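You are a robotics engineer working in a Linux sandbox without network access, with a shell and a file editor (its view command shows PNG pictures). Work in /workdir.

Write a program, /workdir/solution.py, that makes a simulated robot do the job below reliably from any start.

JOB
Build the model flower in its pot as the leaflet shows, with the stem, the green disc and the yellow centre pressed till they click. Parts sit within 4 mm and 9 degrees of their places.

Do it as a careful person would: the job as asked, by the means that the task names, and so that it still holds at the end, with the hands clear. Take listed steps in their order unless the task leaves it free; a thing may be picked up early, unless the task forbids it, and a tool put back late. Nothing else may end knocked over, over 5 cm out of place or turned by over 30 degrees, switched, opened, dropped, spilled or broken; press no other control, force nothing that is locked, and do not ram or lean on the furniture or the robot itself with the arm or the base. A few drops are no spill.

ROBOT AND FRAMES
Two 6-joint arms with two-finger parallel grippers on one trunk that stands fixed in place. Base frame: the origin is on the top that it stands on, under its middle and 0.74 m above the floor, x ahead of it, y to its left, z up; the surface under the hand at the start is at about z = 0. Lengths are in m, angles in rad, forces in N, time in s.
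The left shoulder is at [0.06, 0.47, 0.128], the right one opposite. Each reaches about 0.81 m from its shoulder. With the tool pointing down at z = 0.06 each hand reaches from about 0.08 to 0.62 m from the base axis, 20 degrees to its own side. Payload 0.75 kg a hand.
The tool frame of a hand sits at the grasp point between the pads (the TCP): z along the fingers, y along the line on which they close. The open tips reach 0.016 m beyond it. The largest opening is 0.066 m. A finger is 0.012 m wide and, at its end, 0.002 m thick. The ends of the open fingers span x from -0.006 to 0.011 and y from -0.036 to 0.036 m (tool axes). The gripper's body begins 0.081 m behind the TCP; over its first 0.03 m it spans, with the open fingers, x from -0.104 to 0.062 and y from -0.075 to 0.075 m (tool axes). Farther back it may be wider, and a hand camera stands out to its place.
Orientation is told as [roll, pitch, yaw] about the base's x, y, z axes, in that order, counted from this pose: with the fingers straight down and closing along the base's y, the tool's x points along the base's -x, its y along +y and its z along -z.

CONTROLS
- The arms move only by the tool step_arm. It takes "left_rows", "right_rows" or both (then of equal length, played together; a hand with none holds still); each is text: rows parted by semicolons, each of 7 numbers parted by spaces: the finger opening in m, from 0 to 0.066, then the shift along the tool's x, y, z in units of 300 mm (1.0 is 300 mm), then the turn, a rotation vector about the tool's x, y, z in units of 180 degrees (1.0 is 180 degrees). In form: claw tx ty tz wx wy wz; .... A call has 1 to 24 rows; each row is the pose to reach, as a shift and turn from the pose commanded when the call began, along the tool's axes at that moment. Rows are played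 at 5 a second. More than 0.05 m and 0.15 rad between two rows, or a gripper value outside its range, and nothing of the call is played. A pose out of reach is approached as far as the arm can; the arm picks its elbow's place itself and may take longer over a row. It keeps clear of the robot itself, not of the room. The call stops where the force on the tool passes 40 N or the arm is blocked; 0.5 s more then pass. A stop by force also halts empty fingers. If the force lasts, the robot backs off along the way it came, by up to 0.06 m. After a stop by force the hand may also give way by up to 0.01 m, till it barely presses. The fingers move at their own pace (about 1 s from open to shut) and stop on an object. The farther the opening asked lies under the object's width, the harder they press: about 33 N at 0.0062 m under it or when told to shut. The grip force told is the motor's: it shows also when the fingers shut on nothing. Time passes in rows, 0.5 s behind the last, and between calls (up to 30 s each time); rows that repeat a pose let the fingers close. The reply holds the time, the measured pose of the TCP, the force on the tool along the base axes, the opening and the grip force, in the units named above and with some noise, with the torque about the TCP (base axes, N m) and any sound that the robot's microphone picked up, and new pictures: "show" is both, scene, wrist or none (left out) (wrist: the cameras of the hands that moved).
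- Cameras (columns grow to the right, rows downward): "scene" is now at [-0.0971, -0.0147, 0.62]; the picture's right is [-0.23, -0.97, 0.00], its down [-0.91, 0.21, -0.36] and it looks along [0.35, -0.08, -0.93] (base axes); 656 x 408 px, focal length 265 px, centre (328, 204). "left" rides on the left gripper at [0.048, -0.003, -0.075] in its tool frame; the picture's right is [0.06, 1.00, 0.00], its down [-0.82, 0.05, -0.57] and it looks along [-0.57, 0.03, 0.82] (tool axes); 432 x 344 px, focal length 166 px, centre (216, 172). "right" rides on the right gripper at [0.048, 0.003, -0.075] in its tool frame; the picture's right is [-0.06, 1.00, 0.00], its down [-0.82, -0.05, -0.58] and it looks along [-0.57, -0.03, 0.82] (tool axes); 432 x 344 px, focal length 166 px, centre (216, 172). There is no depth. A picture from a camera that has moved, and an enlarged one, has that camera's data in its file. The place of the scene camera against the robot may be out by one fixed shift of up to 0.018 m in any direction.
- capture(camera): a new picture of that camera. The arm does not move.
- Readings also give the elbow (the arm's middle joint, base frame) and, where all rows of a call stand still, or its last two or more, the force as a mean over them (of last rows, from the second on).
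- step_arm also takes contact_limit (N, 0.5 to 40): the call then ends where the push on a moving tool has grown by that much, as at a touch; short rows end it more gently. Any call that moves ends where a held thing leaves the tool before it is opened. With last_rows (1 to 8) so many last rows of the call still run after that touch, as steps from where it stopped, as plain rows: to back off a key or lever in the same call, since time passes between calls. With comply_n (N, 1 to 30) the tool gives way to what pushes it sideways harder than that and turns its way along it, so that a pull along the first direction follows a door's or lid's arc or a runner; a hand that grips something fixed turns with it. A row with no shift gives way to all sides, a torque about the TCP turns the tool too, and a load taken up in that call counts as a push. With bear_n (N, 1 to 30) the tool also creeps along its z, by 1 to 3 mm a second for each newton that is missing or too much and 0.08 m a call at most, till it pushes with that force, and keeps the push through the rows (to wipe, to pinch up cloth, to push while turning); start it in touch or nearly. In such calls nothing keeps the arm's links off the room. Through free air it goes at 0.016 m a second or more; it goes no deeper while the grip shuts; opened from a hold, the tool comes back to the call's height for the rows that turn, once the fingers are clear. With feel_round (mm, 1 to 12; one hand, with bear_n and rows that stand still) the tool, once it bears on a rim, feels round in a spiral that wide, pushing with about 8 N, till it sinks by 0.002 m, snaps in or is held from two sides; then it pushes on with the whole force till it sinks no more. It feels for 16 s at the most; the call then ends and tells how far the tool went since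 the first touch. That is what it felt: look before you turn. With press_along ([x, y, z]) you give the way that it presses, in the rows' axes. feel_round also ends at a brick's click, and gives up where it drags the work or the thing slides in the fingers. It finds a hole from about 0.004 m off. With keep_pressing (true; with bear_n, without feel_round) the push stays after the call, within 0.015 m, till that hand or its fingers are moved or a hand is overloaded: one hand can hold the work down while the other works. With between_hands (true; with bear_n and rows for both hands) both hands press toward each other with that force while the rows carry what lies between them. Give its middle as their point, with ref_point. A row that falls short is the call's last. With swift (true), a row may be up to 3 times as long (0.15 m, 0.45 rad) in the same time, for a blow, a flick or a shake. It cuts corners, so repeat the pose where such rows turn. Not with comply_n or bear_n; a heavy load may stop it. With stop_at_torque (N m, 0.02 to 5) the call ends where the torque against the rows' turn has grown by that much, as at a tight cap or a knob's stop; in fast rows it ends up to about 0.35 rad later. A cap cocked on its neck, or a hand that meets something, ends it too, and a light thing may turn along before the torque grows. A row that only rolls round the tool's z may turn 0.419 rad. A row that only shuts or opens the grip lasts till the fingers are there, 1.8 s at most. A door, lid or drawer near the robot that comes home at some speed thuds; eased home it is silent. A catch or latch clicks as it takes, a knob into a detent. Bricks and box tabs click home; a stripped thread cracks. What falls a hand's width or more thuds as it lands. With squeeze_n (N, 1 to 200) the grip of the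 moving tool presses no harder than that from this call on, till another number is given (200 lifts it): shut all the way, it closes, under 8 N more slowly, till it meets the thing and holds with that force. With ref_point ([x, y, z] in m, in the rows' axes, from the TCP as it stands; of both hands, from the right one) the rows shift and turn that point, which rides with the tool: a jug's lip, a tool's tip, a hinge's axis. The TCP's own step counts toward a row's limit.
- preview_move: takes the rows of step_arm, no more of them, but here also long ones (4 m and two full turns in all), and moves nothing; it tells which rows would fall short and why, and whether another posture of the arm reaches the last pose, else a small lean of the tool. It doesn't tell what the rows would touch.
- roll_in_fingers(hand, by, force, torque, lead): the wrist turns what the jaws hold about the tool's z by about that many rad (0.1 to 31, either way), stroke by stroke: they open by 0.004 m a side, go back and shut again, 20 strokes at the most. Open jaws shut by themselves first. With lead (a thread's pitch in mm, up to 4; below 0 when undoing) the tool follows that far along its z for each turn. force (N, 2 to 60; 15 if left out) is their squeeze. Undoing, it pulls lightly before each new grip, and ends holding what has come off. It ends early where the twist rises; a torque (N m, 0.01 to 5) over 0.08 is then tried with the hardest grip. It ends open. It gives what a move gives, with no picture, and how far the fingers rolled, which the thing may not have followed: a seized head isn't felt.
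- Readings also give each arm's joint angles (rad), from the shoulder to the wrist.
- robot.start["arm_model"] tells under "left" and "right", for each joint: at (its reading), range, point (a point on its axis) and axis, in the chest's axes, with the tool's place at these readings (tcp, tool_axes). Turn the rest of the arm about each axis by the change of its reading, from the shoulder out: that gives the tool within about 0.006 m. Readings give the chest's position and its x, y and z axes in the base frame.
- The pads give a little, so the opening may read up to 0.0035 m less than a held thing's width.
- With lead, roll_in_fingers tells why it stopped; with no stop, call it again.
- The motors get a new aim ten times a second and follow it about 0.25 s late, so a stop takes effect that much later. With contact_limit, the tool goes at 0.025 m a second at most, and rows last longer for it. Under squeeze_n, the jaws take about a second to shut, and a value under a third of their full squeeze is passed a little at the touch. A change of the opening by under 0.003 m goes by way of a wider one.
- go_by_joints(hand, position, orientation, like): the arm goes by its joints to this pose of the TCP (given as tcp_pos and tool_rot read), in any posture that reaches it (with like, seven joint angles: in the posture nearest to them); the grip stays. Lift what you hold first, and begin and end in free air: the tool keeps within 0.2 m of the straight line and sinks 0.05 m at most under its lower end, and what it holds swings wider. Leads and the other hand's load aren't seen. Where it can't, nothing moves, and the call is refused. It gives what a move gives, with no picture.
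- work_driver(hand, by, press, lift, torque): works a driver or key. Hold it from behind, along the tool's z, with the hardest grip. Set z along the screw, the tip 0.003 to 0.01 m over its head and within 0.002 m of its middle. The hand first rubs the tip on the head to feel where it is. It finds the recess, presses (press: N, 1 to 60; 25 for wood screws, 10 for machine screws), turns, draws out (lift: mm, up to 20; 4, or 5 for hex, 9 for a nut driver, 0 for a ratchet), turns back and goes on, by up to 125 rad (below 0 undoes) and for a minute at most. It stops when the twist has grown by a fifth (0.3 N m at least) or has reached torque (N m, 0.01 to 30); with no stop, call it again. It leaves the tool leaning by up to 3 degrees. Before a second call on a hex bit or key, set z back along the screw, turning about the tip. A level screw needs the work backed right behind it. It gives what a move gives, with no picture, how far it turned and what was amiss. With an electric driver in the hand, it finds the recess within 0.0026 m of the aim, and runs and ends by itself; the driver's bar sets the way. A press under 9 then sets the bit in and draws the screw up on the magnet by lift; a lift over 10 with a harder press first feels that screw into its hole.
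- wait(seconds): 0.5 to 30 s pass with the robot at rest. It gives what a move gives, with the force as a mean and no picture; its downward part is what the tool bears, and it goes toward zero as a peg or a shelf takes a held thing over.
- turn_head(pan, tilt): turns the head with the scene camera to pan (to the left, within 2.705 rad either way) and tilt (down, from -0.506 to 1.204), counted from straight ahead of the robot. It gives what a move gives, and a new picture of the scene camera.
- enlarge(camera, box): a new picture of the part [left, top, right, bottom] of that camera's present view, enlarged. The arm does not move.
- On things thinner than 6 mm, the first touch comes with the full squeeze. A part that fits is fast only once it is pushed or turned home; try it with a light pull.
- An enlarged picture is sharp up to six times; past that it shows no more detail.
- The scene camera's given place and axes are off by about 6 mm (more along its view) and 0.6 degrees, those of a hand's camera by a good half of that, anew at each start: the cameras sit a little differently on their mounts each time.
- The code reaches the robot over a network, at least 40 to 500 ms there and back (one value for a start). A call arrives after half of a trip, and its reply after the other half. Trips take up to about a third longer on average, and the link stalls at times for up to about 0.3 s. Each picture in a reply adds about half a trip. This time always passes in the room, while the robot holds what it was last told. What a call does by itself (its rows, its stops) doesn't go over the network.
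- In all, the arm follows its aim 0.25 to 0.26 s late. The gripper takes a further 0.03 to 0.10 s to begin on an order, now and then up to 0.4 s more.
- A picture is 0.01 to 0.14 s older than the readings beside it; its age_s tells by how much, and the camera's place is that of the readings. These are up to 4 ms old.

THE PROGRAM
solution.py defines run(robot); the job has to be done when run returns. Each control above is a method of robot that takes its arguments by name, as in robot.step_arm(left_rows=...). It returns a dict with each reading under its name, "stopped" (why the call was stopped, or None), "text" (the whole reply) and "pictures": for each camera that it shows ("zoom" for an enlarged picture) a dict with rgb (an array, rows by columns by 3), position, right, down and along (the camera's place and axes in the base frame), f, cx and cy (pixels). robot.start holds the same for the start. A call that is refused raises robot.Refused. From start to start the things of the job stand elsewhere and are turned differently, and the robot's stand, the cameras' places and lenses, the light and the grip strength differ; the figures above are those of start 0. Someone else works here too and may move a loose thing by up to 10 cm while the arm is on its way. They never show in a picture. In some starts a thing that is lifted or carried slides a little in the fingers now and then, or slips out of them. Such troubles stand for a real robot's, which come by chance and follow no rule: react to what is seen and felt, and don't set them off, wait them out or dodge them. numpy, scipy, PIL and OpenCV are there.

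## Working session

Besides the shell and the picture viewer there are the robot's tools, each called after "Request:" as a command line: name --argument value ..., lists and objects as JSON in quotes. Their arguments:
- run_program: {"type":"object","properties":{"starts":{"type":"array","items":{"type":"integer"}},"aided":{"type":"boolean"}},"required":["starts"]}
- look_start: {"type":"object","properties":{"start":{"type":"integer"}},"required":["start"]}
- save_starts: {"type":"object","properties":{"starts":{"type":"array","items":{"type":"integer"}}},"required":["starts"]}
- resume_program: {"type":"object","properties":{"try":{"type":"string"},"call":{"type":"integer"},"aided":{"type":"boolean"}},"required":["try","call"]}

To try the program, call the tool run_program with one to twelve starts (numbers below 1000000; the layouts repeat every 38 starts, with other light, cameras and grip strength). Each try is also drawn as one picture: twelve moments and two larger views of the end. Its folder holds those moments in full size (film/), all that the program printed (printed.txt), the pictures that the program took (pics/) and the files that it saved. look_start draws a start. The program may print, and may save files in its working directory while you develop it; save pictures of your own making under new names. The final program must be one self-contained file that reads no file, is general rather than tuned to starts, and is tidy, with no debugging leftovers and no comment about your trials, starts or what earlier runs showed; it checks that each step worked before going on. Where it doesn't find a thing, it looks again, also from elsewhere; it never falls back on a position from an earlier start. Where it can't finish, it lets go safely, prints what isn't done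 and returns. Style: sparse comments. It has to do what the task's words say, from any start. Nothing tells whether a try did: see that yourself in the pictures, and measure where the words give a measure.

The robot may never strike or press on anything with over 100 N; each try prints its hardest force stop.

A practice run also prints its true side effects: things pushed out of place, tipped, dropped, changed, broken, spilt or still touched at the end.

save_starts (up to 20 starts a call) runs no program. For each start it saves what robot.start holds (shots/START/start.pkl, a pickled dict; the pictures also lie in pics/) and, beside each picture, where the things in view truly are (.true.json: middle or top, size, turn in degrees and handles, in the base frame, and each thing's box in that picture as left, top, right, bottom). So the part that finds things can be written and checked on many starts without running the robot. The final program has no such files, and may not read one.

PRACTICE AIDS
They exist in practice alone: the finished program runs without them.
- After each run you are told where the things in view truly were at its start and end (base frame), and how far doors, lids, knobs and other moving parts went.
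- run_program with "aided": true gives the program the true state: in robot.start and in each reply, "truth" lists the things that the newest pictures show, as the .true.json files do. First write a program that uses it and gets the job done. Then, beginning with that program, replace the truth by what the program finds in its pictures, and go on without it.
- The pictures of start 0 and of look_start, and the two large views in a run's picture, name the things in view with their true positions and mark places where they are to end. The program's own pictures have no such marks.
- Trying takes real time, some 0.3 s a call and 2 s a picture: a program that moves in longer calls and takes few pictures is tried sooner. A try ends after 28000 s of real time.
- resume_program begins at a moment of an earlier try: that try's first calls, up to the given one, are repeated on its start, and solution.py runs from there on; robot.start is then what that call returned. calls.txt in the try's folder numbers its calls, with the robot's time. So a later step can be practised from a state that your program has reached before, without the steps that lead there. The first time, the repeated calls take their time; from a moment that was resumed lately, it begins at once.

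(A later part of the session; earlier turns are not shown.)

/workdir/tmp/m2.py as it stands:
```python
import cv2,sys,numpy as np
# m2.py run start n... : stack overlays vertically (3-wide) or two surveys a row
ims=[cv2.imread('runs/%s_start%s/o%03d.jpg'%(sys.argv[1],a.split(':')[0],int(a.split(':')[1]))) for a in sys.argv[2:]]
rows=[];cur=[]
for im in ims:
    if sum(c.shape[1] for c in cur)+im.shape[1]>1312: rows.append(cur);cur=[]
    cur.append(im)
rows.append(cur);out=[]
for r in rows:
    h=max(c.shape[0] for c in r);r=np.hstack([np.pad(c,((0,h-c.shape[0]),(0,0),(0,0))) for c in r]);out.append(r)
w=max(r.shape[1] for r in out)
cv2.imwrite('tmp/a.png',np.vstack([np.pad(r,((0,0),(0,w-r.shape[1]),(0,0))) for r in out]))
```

View /workdir/tmp/a.png

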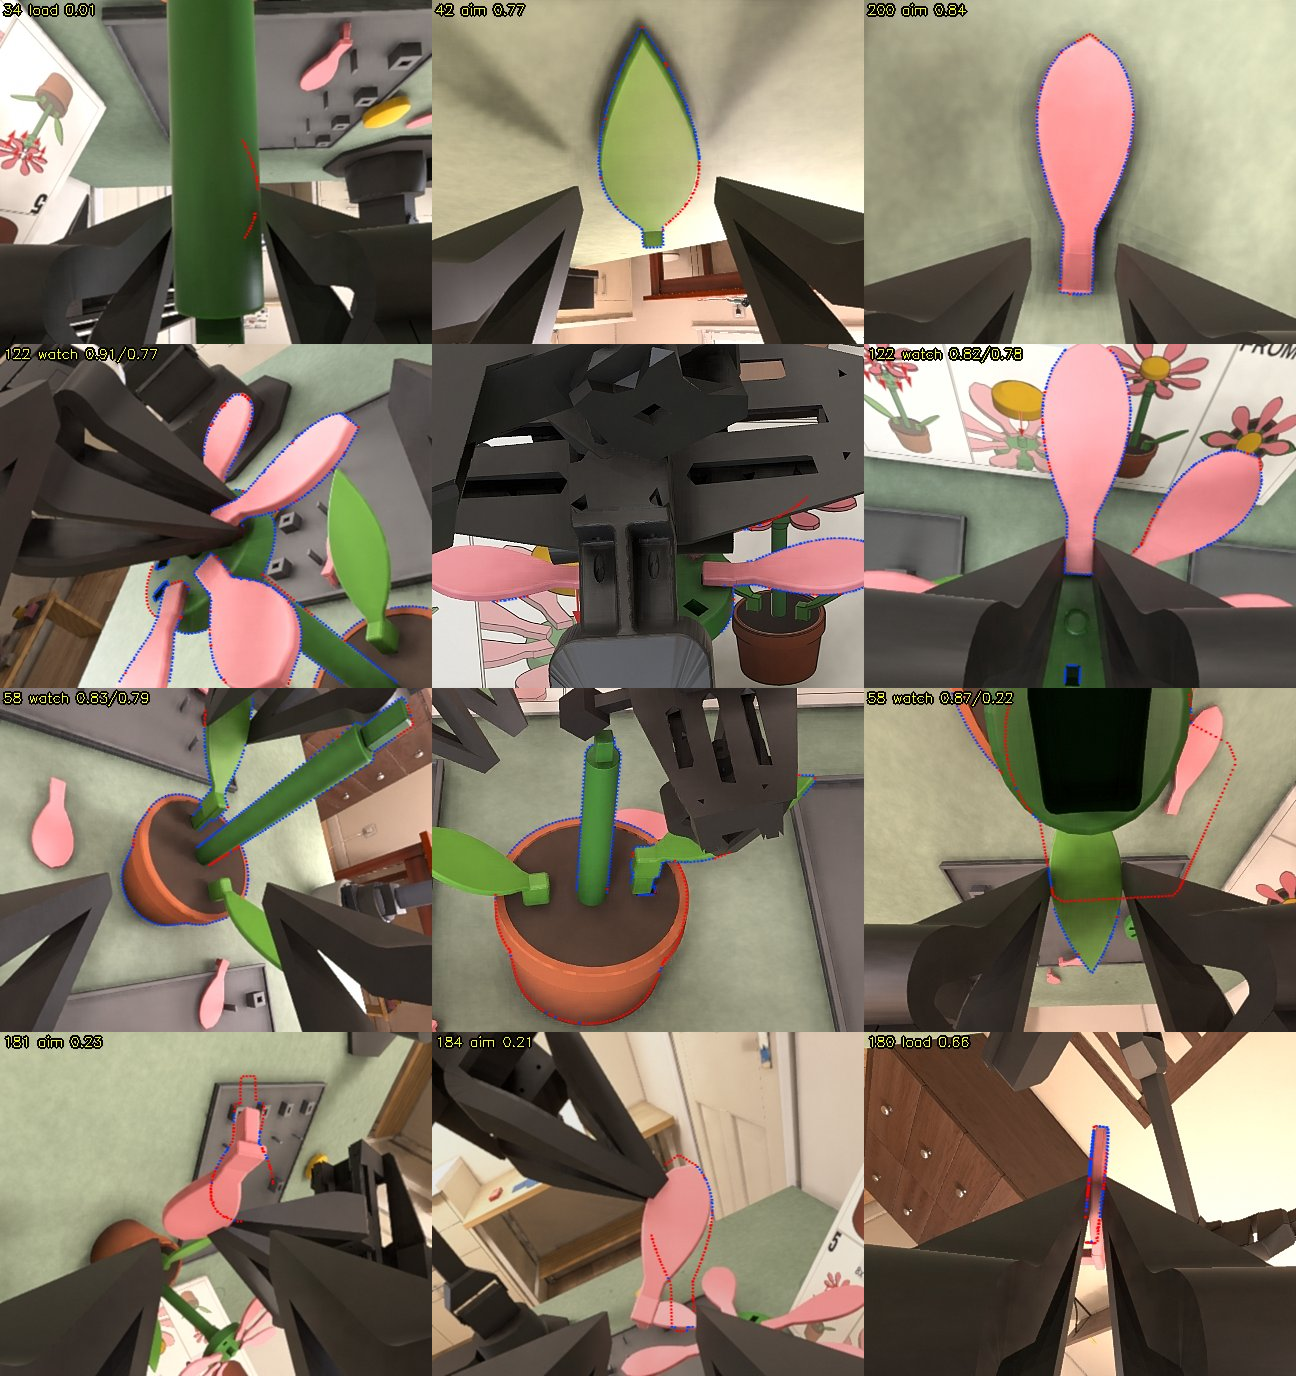

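```bash
cd /workdir; grep -a 'learn l' runs/025_start0/log.txt | cut -c1-150 | sed 's/  */ /g'; echo;  grep -a 'learn r' runs/025_start1/log.txt | cut -c1-150 | sed 's/  */ /g'; grep -a -E '#(39|40|41|42|197|198|199|200) aim' runs/025_start1/log.txt | sed 's/  */ /g'; grep -a -E '#(11[2-8]) ' runs/025_start0/log.txt | sed 's/  */ /g'
```

```text
 80 learn l [ 0. 0.1 -0.3 1.4 0.8 2.7] e[1 0 0][0 0 0] bias [ 0 -2 2 1 1 -1 1 2 1 0 0 1]
 112 learn l [-0.1 0.4 -0.7 1.2 1. 2.3] e[ 1 -3 0][0 1 0] bias [ 0 -2 1 0 1 -1 1 2 0 1 0 0]
 166 learn l [-0. 0.4 -0.6 1.1 1. 2.3] e[ 1 1 -1][0 1 0] bias [ 0 -1 1 -1 1 0 0 1 0 0 0 0]
 215 learn l [-0. 0.7 -0.8 1. 1.2 2.3] e[ 0 -1 -3][0 0 0] bias [ 0 -3 0 -2 2 -1 1 3 1 0 1 -1]
 409 learn l [ 0. 0.7 -0.8 1.1 1.2 2.2] e[ 2 1 -1][1 0 0] bias [ 0 1 0 -4 2 0 1 2 3 2 1 1]
 448 learn l [ 0. 0.8 -0.9 1. 1.3 2.1] e[ 0 -1 0][1 1 1] bias [ 1 0 2 -2 2 0 1 2 1 1 -1 2]
 553 learn l [ 0. 0.7 -0.8 1.1 1.2 2.1] e[ 1 0 -1][1 0 1] bias [ 0 0 1 -1 1 0 1 1 1 1 0 1]
 623 learn l [-0. 0.8 -0.8 1.1 1.2 2.3] e[-2 -1 0][2 0 0] bias [ 0 -1 1 2 1 -1 0 2 1 1 -1 2]
 656 learn l [-0. 0.8 -0.8 1.1 1.1 2.3] e[ 0 -2 -1][0 0 0] bias [ 0 -1 1 0 0 -1 0 1 1 1 1 1]
 726 learn l [-0. 0.8 -0.8 1.1 1.2 2.2] e[1 1 0][1 0 1] bias [ 0 0 0 0 0 -1 0 1 1 0 0 0]
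 750 learn l [-0. 0.9 -0.8 1.1 1.2 2.2] e[ 0 -1 -1][0 0 0] bias [-1 0 0 1 0 -2 1 1 1 1 0 1]
 805 learn l [-0.1 0.8 -0.8 1.1 1.1 2.2] e[ 0 0 -1][ 0 -1 0] bias [ 0 0 0 1 0 -1 0 0 0 1 0 0]
 834 learn l [-0.1 0.9 -0.8 1.1 1.1 2.2] e[ 1 -2 0][0 0 0] bias [ 0 0 0 1 0 -1 0 0 0 1 0 0]
 893 learn l [-0.1 0.7 -0.6 1.1 0.9 2.2] e[1 4 2][-2 -1 0] bias [ 1 -4 2 0 2 0 0 2 2 0 0 0]
 924 learn l [-0. 0.8 -0.6 1.1 0.9 2.3] e[ 2 -2 0][1 1 0] bias [ 1 -2 0 1 2 0 0 1 1 0 0 -1]
 982 learn l [-0. 0.8 -0.6 1.1 0.9 2.3] e[ 1 -2 -1][0 0 0] bias [ 1 -2 1 1 1 -1 1 2 1 0 0 -1]
 1073 learn l [-0. 0.8 -0.6 1. 0.9 2.3] e[0 1 0][0 0 1] bias [ 0 -1 1 0 0 -1 0 0 1 0 1 -1]
 1105 learn l [-0. 0.8 -0.6 1. 0.9 2.3] e[ 0 -2 -1][0 0 0] bias [ 1 -2 1 1 0 0 1 2 0 1 1 -1]
 1163 learn l [-0. 0.8 -0.6 1. 0.9 2.3] e[0 1 1][-1 0 0] bias [ 1 -1 0 0 0 0 0 0 0 1 0 0]
 1196 learn l [-0. 0.8 -0.6 1. 0.9 2.3] e[ 1 -2 0][0 0 0] bias [ 1 -2 1 0 1 0 1 1 0 1 -1 0]
 1293 learn l [-0. 0.9 -0.7 1. 0.9 2.3] e[ 1 -2 0][0 0 0] bias [ 0 -1 0 0 0 0 0 1 0 1 0 0]
 1350 learn l [-0.1 0.8 -0.6 1. 0.8 2.3] e[-6 1 1][ 0 -1 0] bias [ 0 -1 1 0 1 0 0 0 1 0 0 0]
 1379 learn l [-0.1 0.8 -0.6 0.9 0.8 2.4] e[ 3 -1 0][ 0 1 -1] bias [ 0 0 1 1 2 -1 0 0 1 0 0 1]
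 1564 learn l [-0.1 0.9 -0.6 0.9 0.7 2.4] e[ 3 -2 0][-1 1 0] bias [ 0 -1 1 1 0 0 0 1 1 0 0 0]
 1626 learn l [-0.1 0.8 -0.6 0.9 0.7 2.4] e[0 1 0][ 0 0 -1] bias [-1 -4 1 -1 3 -3 1 3 1 0 0 1]
 1666 learn l [-0.1 0.8 -0.6 0.9 0.7 2.5] e[1 0 0][-1 1 -1] bias [ 0 -3 0 0 1 -3 1 2 1 0 1 1]

 103 learn r [ 0.6 0.4 -0.7 -1.8 1.3 0. ] e[1 1 0][0 0 1] bias [0 0 0 0 0 0 0 0 0 0 0 0]
 160 learn r [ 0.7 0.8 -1.3 -1.8 2.2 -0.1] e[2 0 1][0 2 1] bias [ 0 -2 1 2 2 1 0 2 1 0 0 0]
 193 learn r [ 0.3 0.7 -1.1 -1.8 2.2 -0.6] e[ 3 -3 0][0 1 1] bias [ 0 -1 1 1 1 1 0 1 1 0 1 0]
 328 learn r [ 0.1 0.7 -1. -1.7 2.3 -1.2] e[ 4 -2 0][1 0 1] bias [ 0 -1 1 4 -1 0 0 0 1 1 1 -1]
 384 learn r [ 0.1 0.5 -0.6 -1.7 2.1 -1.4] e[ 1 -3 0][0 0 0] bias [ 0 1 0 3 -1 -3 0 2 1 -3 0 0]
 711 learn r [ 0.1 0.4 -0.4 -1.7 2.1 -1.4] e[ 1 -4 1][-2 0 0] bias [ 0 -1 0 1 0 0 0 2 1 2 0 0]
 737 learn r [ 0. 0.5 -0.6 -1.9 2.2 -1.3] e[ 3 -1 0][0 0 0] bias [ 0 -1 1 1 -1 0 0 1 1 2 1 0]
 792 learn r [ 0. 0.5 -0.7 -1.9 2.3 -1.3] e[ 1 2 -1][0 0 0] bias [ 0 0 1 0 -1 0 0 1 1 1 1 0]
 827 learn r [-0. 0.6 -0.8 -1.9 2.3 -1.3] e[ 4 0 -2][0 0 0] bias [0 0 0 1 0 0 0 1 1 1 0 0]
 914 learn r [ 0. 0.7 -0.7 -2. 2.2 -1.2] e[ 3 3 -2][-1 1 0] bias [0 0 0 0 0 0 0 0 0 0 0 0]
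 967 learn r [ 0.1 0.7 -0.8 -2. 2.2 -1.2] e[ 2 4 -2][-1 0 1] bias [ 0 2 0 0 -1 1 0 2 0 0 1 0]
 993 learn r [ 0. 0.8 -0.8 -2. 2.2 -1.3] e[ 3 0 -1][0 0 0] bias [ 0 0 2 0 -1 0 0 2 2 0 1 0]
 1042 learn r [ 0. 0.8 -0.9 -2. 2.3 -1.3] e[0 2 3][0 1 0] bias [-1 1 0 0 0 0 0 1 0 0 0 0]
 1068 learn r [ 0. 0.9 -1. -2. 2.3 -1.3] e[ 3 1 -2][-1 0 0] bias [-1 1 0 1 0 -1 0 1 0 0 -1 2]
 1126 learn r [-0. 0.9 -1. -2. 2.4 -1.3] e[ 2 -2 -1][1 2 0] bias [-4 2 1 1 0 -3 2 1 1 1 -1 3]
 1154 learn r [-0.1 1. -1. -2.1 2.4 -1.3] e[ 3 -1 -2][0 0 0] bias [-3 0 2 1 -1 -2 1 2 2 1 0 2]
 1205 learn r [-0.1 1. -1. -2.1 2.4 -1.4] e[ 1 1 -3][-1 0 1] bias [-3 2 1 0 -3 -3 3 3 1 0 3 3]
 1235 learn r [-0.1 1. -1. -2.1 2.3 -1.4] e[ 3 0 -2][ 1 -1 1] bias [-3 0 3 -2 -3 -2 2 4 3 1 3 2]
 1438 learn r [-0. 1. -1. -2.1 2.2 -1.3] e[2 5 2][-1 0 0] bias [-1 0 1 0 -1 -1 0 1 1 0 1 1]
 1578 learn r [-0.1 0.9 -0.9 -2.1 2.2 -1.3] e[ 0 -3 3][0 1 0] bias [-3 0 1 1 2 -2 1 0 3 2 -2 1]
 1608 learn r [-0.1 0.9 -0.9 -2.2 2.2 -1.3] e[ 3 2 -1][-1 0 0] bias [-2 -1 1 1 1 -1 1 1 2 1 -1 0]
 1684 learn r [-0.1 1. -1. -2.2 2.2 -1.2] e[ 3 2 -2][0 1 1] bias [-1 0 0 0 1 -1 0 1 1 0 -1 0]
 1737 learn r [-0. 1. -1. -2.1 2.2 -1.2] e[-1 3 3][0 0 0] bias [-1 0 0 1 1 -1 0 1 0 1 -1 1]
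 1796 learn r [-0. 1. -1. -2.1 2.3 -1.3] e[0 2 3][1 1 0] bias [-2 0 0 1 0 -2 1 0 0 0 0 2]
 1832 learn r [-0.1 1. -1. -2.1 2.3 -1.3] e[ 3 -1 0][-1 -1 1] bias [-2 -1 4 0 -1 -2 1 1 3 0 0 1]
 1931 learn r [-0. 1. -1. -2.2 2.3 -1.2] e[ 1 2 -2][0 1 0] bias [-1 0 1 0 -1 -1 0 0 1 0 0 0]
 319 #39 aim 0.83 [ -2.3 3.6 -20.5] [ 1.6 1.3 -0.5] e[ 6 -4 0][0 1 2]
 324 #40 aim 0.80 [ 1.1 -0.1 -19. ] [ 0.8 -0.2 -0.4] e[ 6 -3 0][0 1 2]
 326 #41 aim 0.77 [-2.9 0.1 -2. ] [ 1.2 0.3 -0.6] e[ 6 -3 0][1 0 2]
 328 #42 aim 0.77 [-4.6 -1. -3.1] [ 0.2 0.1 -0.2] e[ 6 -3 0][1 0 1]
 1516 #197 aim 0.93 [ -4.8 6.6 -59.6] [-0.8 3.7 -0.2] e[-4 1 -2][-4 -1 0]
 1522 #198 aim 0.89 [ 1. 2.1 -19.1] [0.4 0. 0.4] e[-4 -1 -1][-4 -2 0]
 1525 #199 aim 0.88 [ -0.1 0.9 -19.3] [ 0.1 0.6 -0.2] e[-5 -1 -2][-4 -2 0]
 1528 #200 aim 0.84 [ 4.8 -1.1 -3.5] [-0. -3.5 -0.1] e[-3 -3 3][-1 0 0]
 878 #112 aim 0.92 [ 3.9 0.7 -58.8] [ 0. -1.3 0.3] e[0 4 0][-1 0 0]
 883 #113 aim 0.71 [ 0.5 0.2 -22.1] [ 0.1 -1.7 0. ] e[1 5 3][-3 0 0]
 885 #114 aim 0.77 [ 0.3 -0.4 -20.9] [ 0.1 -1.3 -0. ] e[1 6 4][-3 0 0]
 888 #115 aim 0.80 [-2.7 0.1 1.1] [-0.4 0.6 -0.1] e[1 4 2][-3 0 0]
 893 #116 aim 0.86 [-0.2 -0.3 1.2] [-0.6 0.5 -0.3] e[1 4 2][-2 -1 0]
 898 #117 load 0.91 [-2. -0.1 2.9] [-0.9 3.2 -0.3] op 8.8
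 911 #118 load 0.79 [-1.9 -0.1 3.5] [0.1 3.2 0.1] op 8.7
```

```bash
cd /workdir; python3 tools/lg.py 025 6 740 935 | cut -c1-560; echo; python3 tools/lg.py 025 5 | grep -a '!!' | cut -c1-300; echo; python3 tools/lg.py 025 9 1300 1400 | cut -c1-400; python3 tools/lg.py 025 10 1400 1620 | cut -c1-450; cat runs/025_start*/log.txt | awk '/ take /{k=$3} /peck 2/{if(k=="petal") printf "%s ", $NF}' | tr -d ']' | tr ' ' '\n' | grep -a . | sort -n | tr '\n' ' '
```

```text
746 #129 b9 l4 pot(253,6;86) pin#130 petal(94,-376,10;179,-4,102).90 <pick r:b26:149- pass l:r9:-20+ ins l:r9:-20+> aim#133(-0.6,0,-0.2).83 g25.7 <pass l:r9:-20+ ins l:r9:-20+> load#135(-1,-0,-1;-2,6,-2).73 aim#139(1.3,4.4,4.1).67 g24.7 !! the left hand cannot get at the petal. 
807 #140 b9 l3 pot(253,6;86) <pass l:r9:20- ins l:r9:20-> load#141(-2,0,-1;0,8,-0).74 aim#146(0,-0.1,0.2).80 g8.3 <ins l:r9:19-> w#149(0.3,-1.0,33.9) w#150(-0.9,-0.1,13.2) pe5(1.9,-0.6,3.8) w#151(1.8,0.3,4.3) pe2(1.0,0.8,4.3) w#152(1.1,0.5,4.1) sits#153(0,0,1.5;0,0,0)N !! the petal did not stay in. 
886 #154 b9 l4 pot(253,6;86) pin#155 petal(126,153,15;-171,-7,9).26 !! the petal is not where it was. 
904 #156 b9 l4 pot(253,6;86) pin#157 petal(179,173,20;-88,-2,-172).30 !! the petal is not where it was. 
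918 #158 b9 l4 pot(253,6;86) pin#159 petal(179,174,20;-88,-2,-172).37 !! the petal is not where it was. 
932 #160 b9 l4 pot(253,6;86)

1072 #146 b10 l3 pot(311,39;86) pin#147 petal(291,-315,11;0,20,-31).82 <pick r:r9:20+ ins r:r9:20+> aim#150(0.1,0.6,-5.7).85 g24.1 !! the right hand cannot get at the petal. 
1105 #151 b10 l3 pot(311,39;86) pin#152 petal(291,-315,11;0,20,-31).80 <pick r:r9:20- ins r:r9:20-> aim#156(0.6,0.1,-4.8).86 g23.5 !! the right hand cannot get at the petal. 
1245 #171 b11 l2 pot(312,40;86) pin#172 petal(252,326,15;55,3,157).91 <pick l:b24:-41+ rest l:r9:20+ ins l:r9:20+> aim#176(3.2,2.6,-3.9).53 g26.9 !! the left hand cannot get at the petal. 
1285 #177 b11 l2 pot(312,40;86) pin#178 petal(254,328,12;64,-4,164).89 <pick l:b23:-41- aside l:b23:-41-> aim#181(1.8,-3.2,-1.3).12 g26.7 !! the petal is not where it was. 
1548 #212 b13 l0 pot(311,39;86) !! The flower is built. real 1355 cpu 147


1311 #171 b11 l2 pot(349,12;136) pin#172 petal(217,144,12;69,-6,84).84 <pick l:b24:19- rest l:r9:20+ ins l:r9:20+> aim#176(0.4,-0.4,-0.7).85 g25.3 load#177(-0,-1,-1;1,-0,-1).02 ASIDE load#178(-0,-1,-1;1,-0,-1).02 !! the petal sat badly in the fingers. 
1380 #179 b11 l2 pot(349,12;136)

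1406 #160 b8 l5 pot(406,36;37) pin#161 petal(428,-87,16;14,24,151).80 <pick r:r11:-30- ins r:r11:-30-> aim#166(0.1,0.6,0).77 g9.6 load#167(-2,1,2;4,4,-10).83 <ins r:r11:-34-> load#168(-4,0,4;6,7,-8).68 w#169(-0.9,-0.1,34.9) w#170(2.8,-2.3,10.5) w#171(-0.1,0,7.7) pe5(-0.2,-0.3,7.1) w#172(0.1,-0.5,7.0) pe2(0,-0.4,6.9) w#173(-0.6,-0.2,6.9) !! the petal sticks. 
1495 #174 b8 l4 pot(406,35;37) <ins r:r11:-29-> load#175(-2,1,2;8,5,-8).70 w#176(-1.3,1.7,36.2) w#177(0.1,0,7.4) pe5(-0.8,0.5,6.9) w#178(-0.6,0.2,6.9) pe2(-0.3,0,6.7) w#179(-0.6,0.2,6.9) !! the petal sticks. ASIDE load#180(-1,3,1;13,3,-8).93 
1562 #181 b8 l5 pot(406,36;38) pin#182 petal(126,-123,11;2,20,-6).79 <pick r:r9:-50+ ins r:r9:-50+> aim#186(0.9,0.2,0.4).91 g9.0 <ins r:r9:-50+> load#188(6,1,-1;3,-19,-4).84 w#189(-5.3,1.7,32.9)? !! cannot see the petal over its place.
0.9 1.1 1.2 1.3 1.3 1.5 1.8 2.5 2.5 2.5 2.6 2.7 2.8 2.8 2.8 2.8 2.9 2.9 2.9 3.1 3.1 3.1 3.1 3.2 3.2 3.2 3.3 3.3 3.3 3.3 3.4 3.4 3.5 3.6 3.6 3.7 3.8 3.9 3.9 4.1 4.2 4.3 4.3 4.3 4.4 4.6 4.8 4.8 4.9 5.3 5.5 5.5 5.8 6.3 6.3 6.5 6.5 6.7 6.9 7.1 7.3 7.3 7.5 
```

```bash
cd /workdir; rm -f tmp/a.png; python3 tmp/m2.py 025 6:153 6:157 6:156 5:150 5:176 5:181 9:177 10:189
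```

```text
(no output)
```

View /workdir/tmp/a.png

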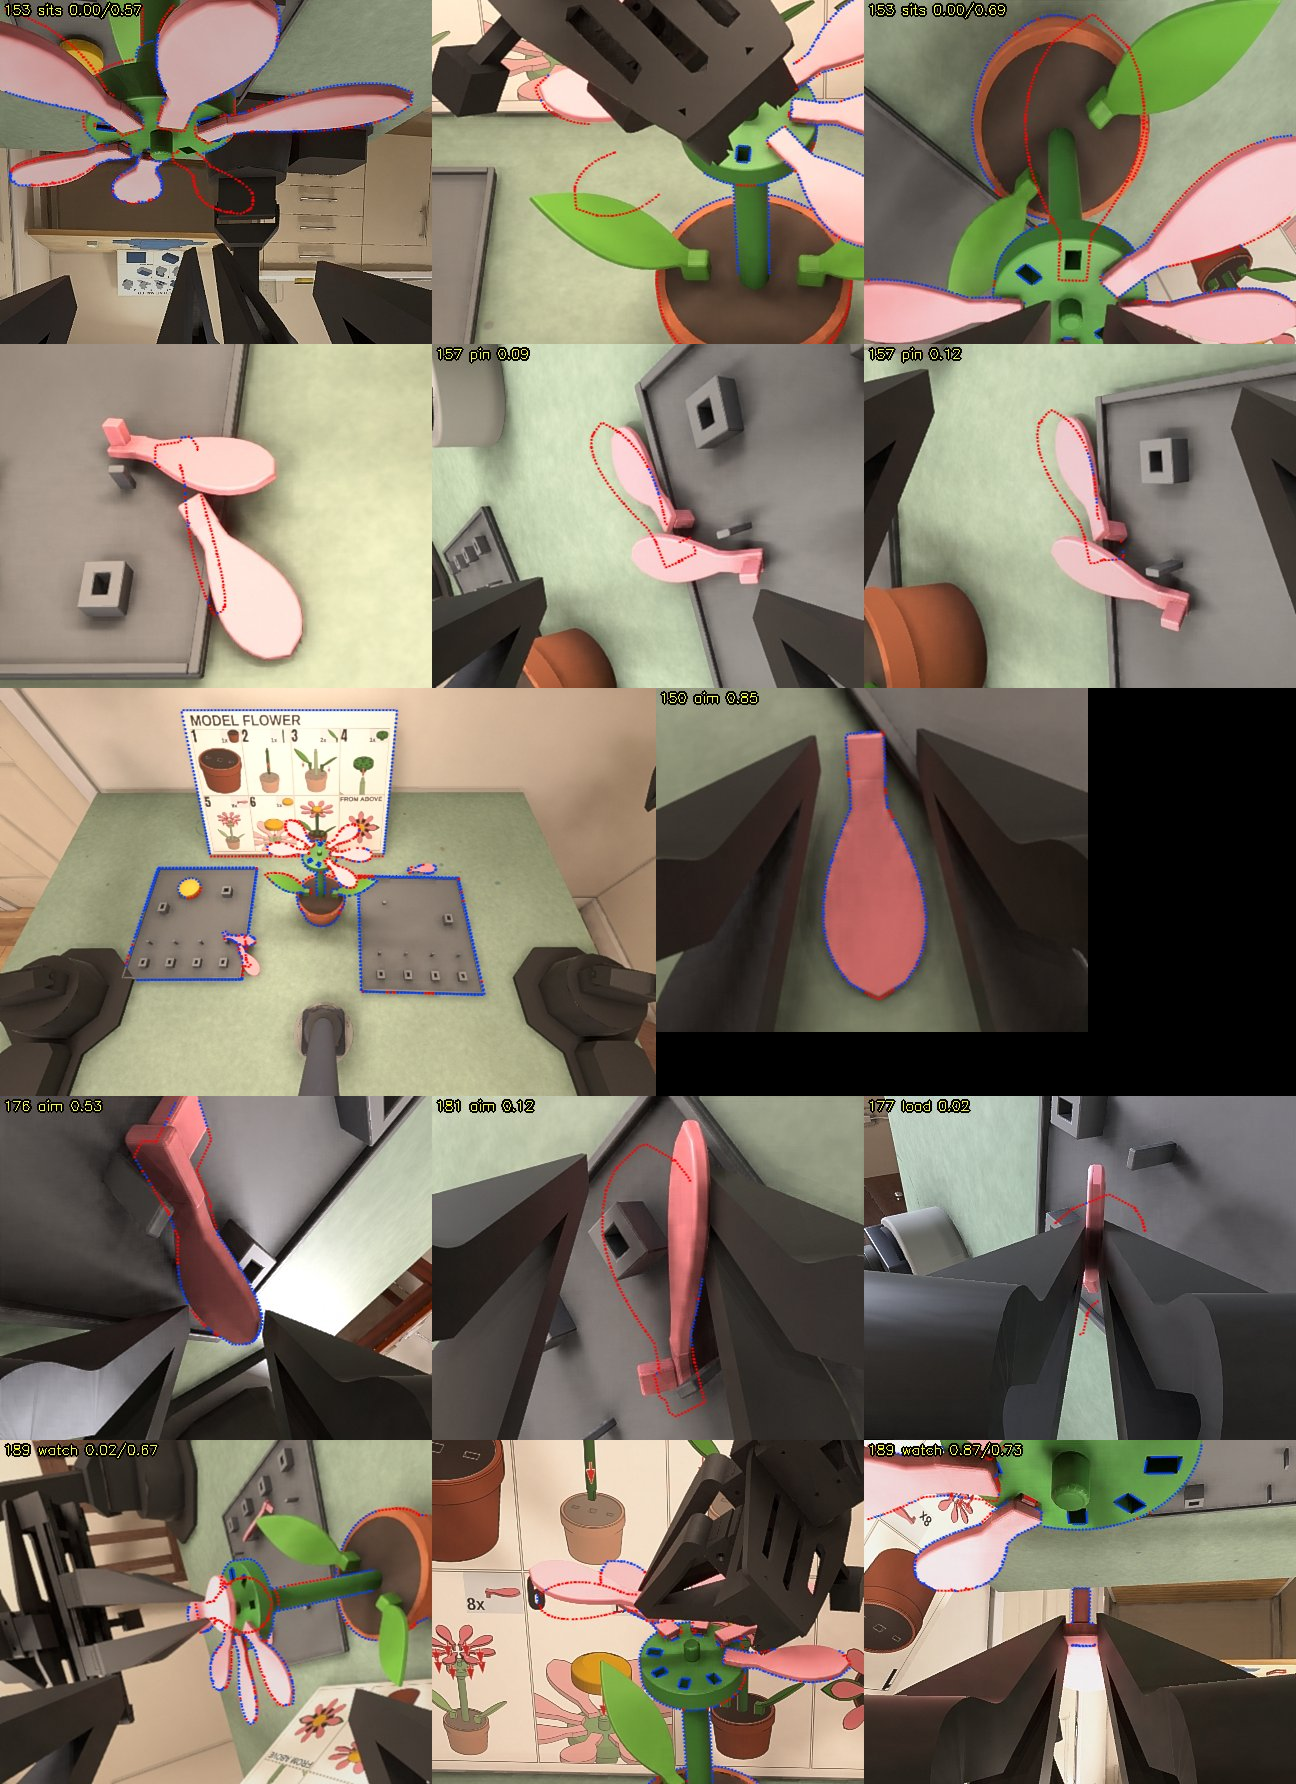

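```bash
cd /workdir; sed -n '1,30p' runs/025_start0/calls.txt | cut -c1-110; ls runs/025_start0/pics | sed -n '13,30p' | tr '\n' ' '; cat runs/025_start0/pics/$(ls runs/025_start0/pics | grep zoom.json | head -1) | tr -d ' \n' | cut -c1-500
```

```text
1 1.4 s turn_head
2 2.7 s go_by_joints
3 7.3 s step_arm
4 8.9 s step_arm
5 9.4 s capture
6 11.3 s step_arm
7 11.7 s capture
8 13.2 s go_by_joints
9 17.8 s step_arm
10 19.4 s step_arm
11 19.9 s capture
12 21.8 s step_arm
13 22.2 s capture
14 22.9 s enlarge
15 23.5 s enlarge
16 24.1 s capture
17 25.1 s enlarge
18 25.7 s enlarge
19 26.4 s capture
20 27.4 s enlarge
21 28.0 s enlarge
22 28.7 s enlarge
23 30.0 s enlarge
24 31.9 s enlarge
25 34.0 s enlarge
26 35.0 s enlarge
27 36.3 s enlarge
28 37.5 s enlarge
29 38.7 s enlarge
30 39.9 s enlarge
014_right.json 014_right.png 016_right.json 016_right.png 017_zoom.json 017_zoom.png 018_zoom.json 018_zoom.png 019_scene.json 019_scene.png 020_zoom.json 020_zoom.png 021_zoom.json 021_zoom.png 022_scene.json 022_scene.png 023_zoom.json 023_zoom.png {"position":[-0.0807,-0.0001,0.6316],"right":[-0.0008,-1.0,0.0],"down":[-0.8619,0.0007,-0.5071],"along":[0.5071,-0.0004,-0.8619],"f":998.4,"cx":1029.2,"cy":-108.9,"age_s":0.102}
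```

```bash
cd /workdir; rm -f tmp/a.png; python3 tmp/m2.py 025 6:150 6:152; grep -a -E '#(14[7-9]|15[0-3]) ' runs/025_start6/log.txt | sed 's/  */ /g'
```

```text
 838 #147 load 0.81 [-0.4 -0. 0.7] [-0.2 1.1 0. ] op 8.3
 855 #148 load 0.85 [-0.5 0.1 0. ] [ 0.1 1. -0.2] op 8.3
 855 #149 watch 0.55/0.47 0.81/0.67 0.84/0.72 [ 0.3 -1.1 33.9] [ 0.9 -0. 0.6] tip[ 0.3 -1. ] e[0 1 0][0 0 1] e[ 1 -2 -2][1 0 0]
 862 #150 watch 0.55/0.44 0.90/0.71 0.91/0.70 [-0.8 -0.3 13.2] [1.6 0.5 0.4] tip[-0.9 -0.1] e[ 0 1 -1][0 0 1] e[ 1 -2 -3][2 0 0]
 866 #151 watch 0.70/0.42 0.90/0.67 0.88/0.71 [1.7 0.2 4.3] [ 0.8 -0.4 -0.2] tip[1.8 0.3] e[ 0 0 -1][0 0 0] e[ 1 -3 -3][2 0 1]
 870 #152 watch 0.69/0.42 0.91/0.64 0.88/0.69 [1.1 0.5 4.1] [-0. 0.4 -0.2] tip[1.1 0.5] e[ 1 0 -2][0 0 0] e[ 2 -3 -4][2 0 1]
 875 #153 sits 0.00/0.57 0.00/0.65 0.00/0.69 [0. 0. 1.5] [0. 0. 0.] None
```

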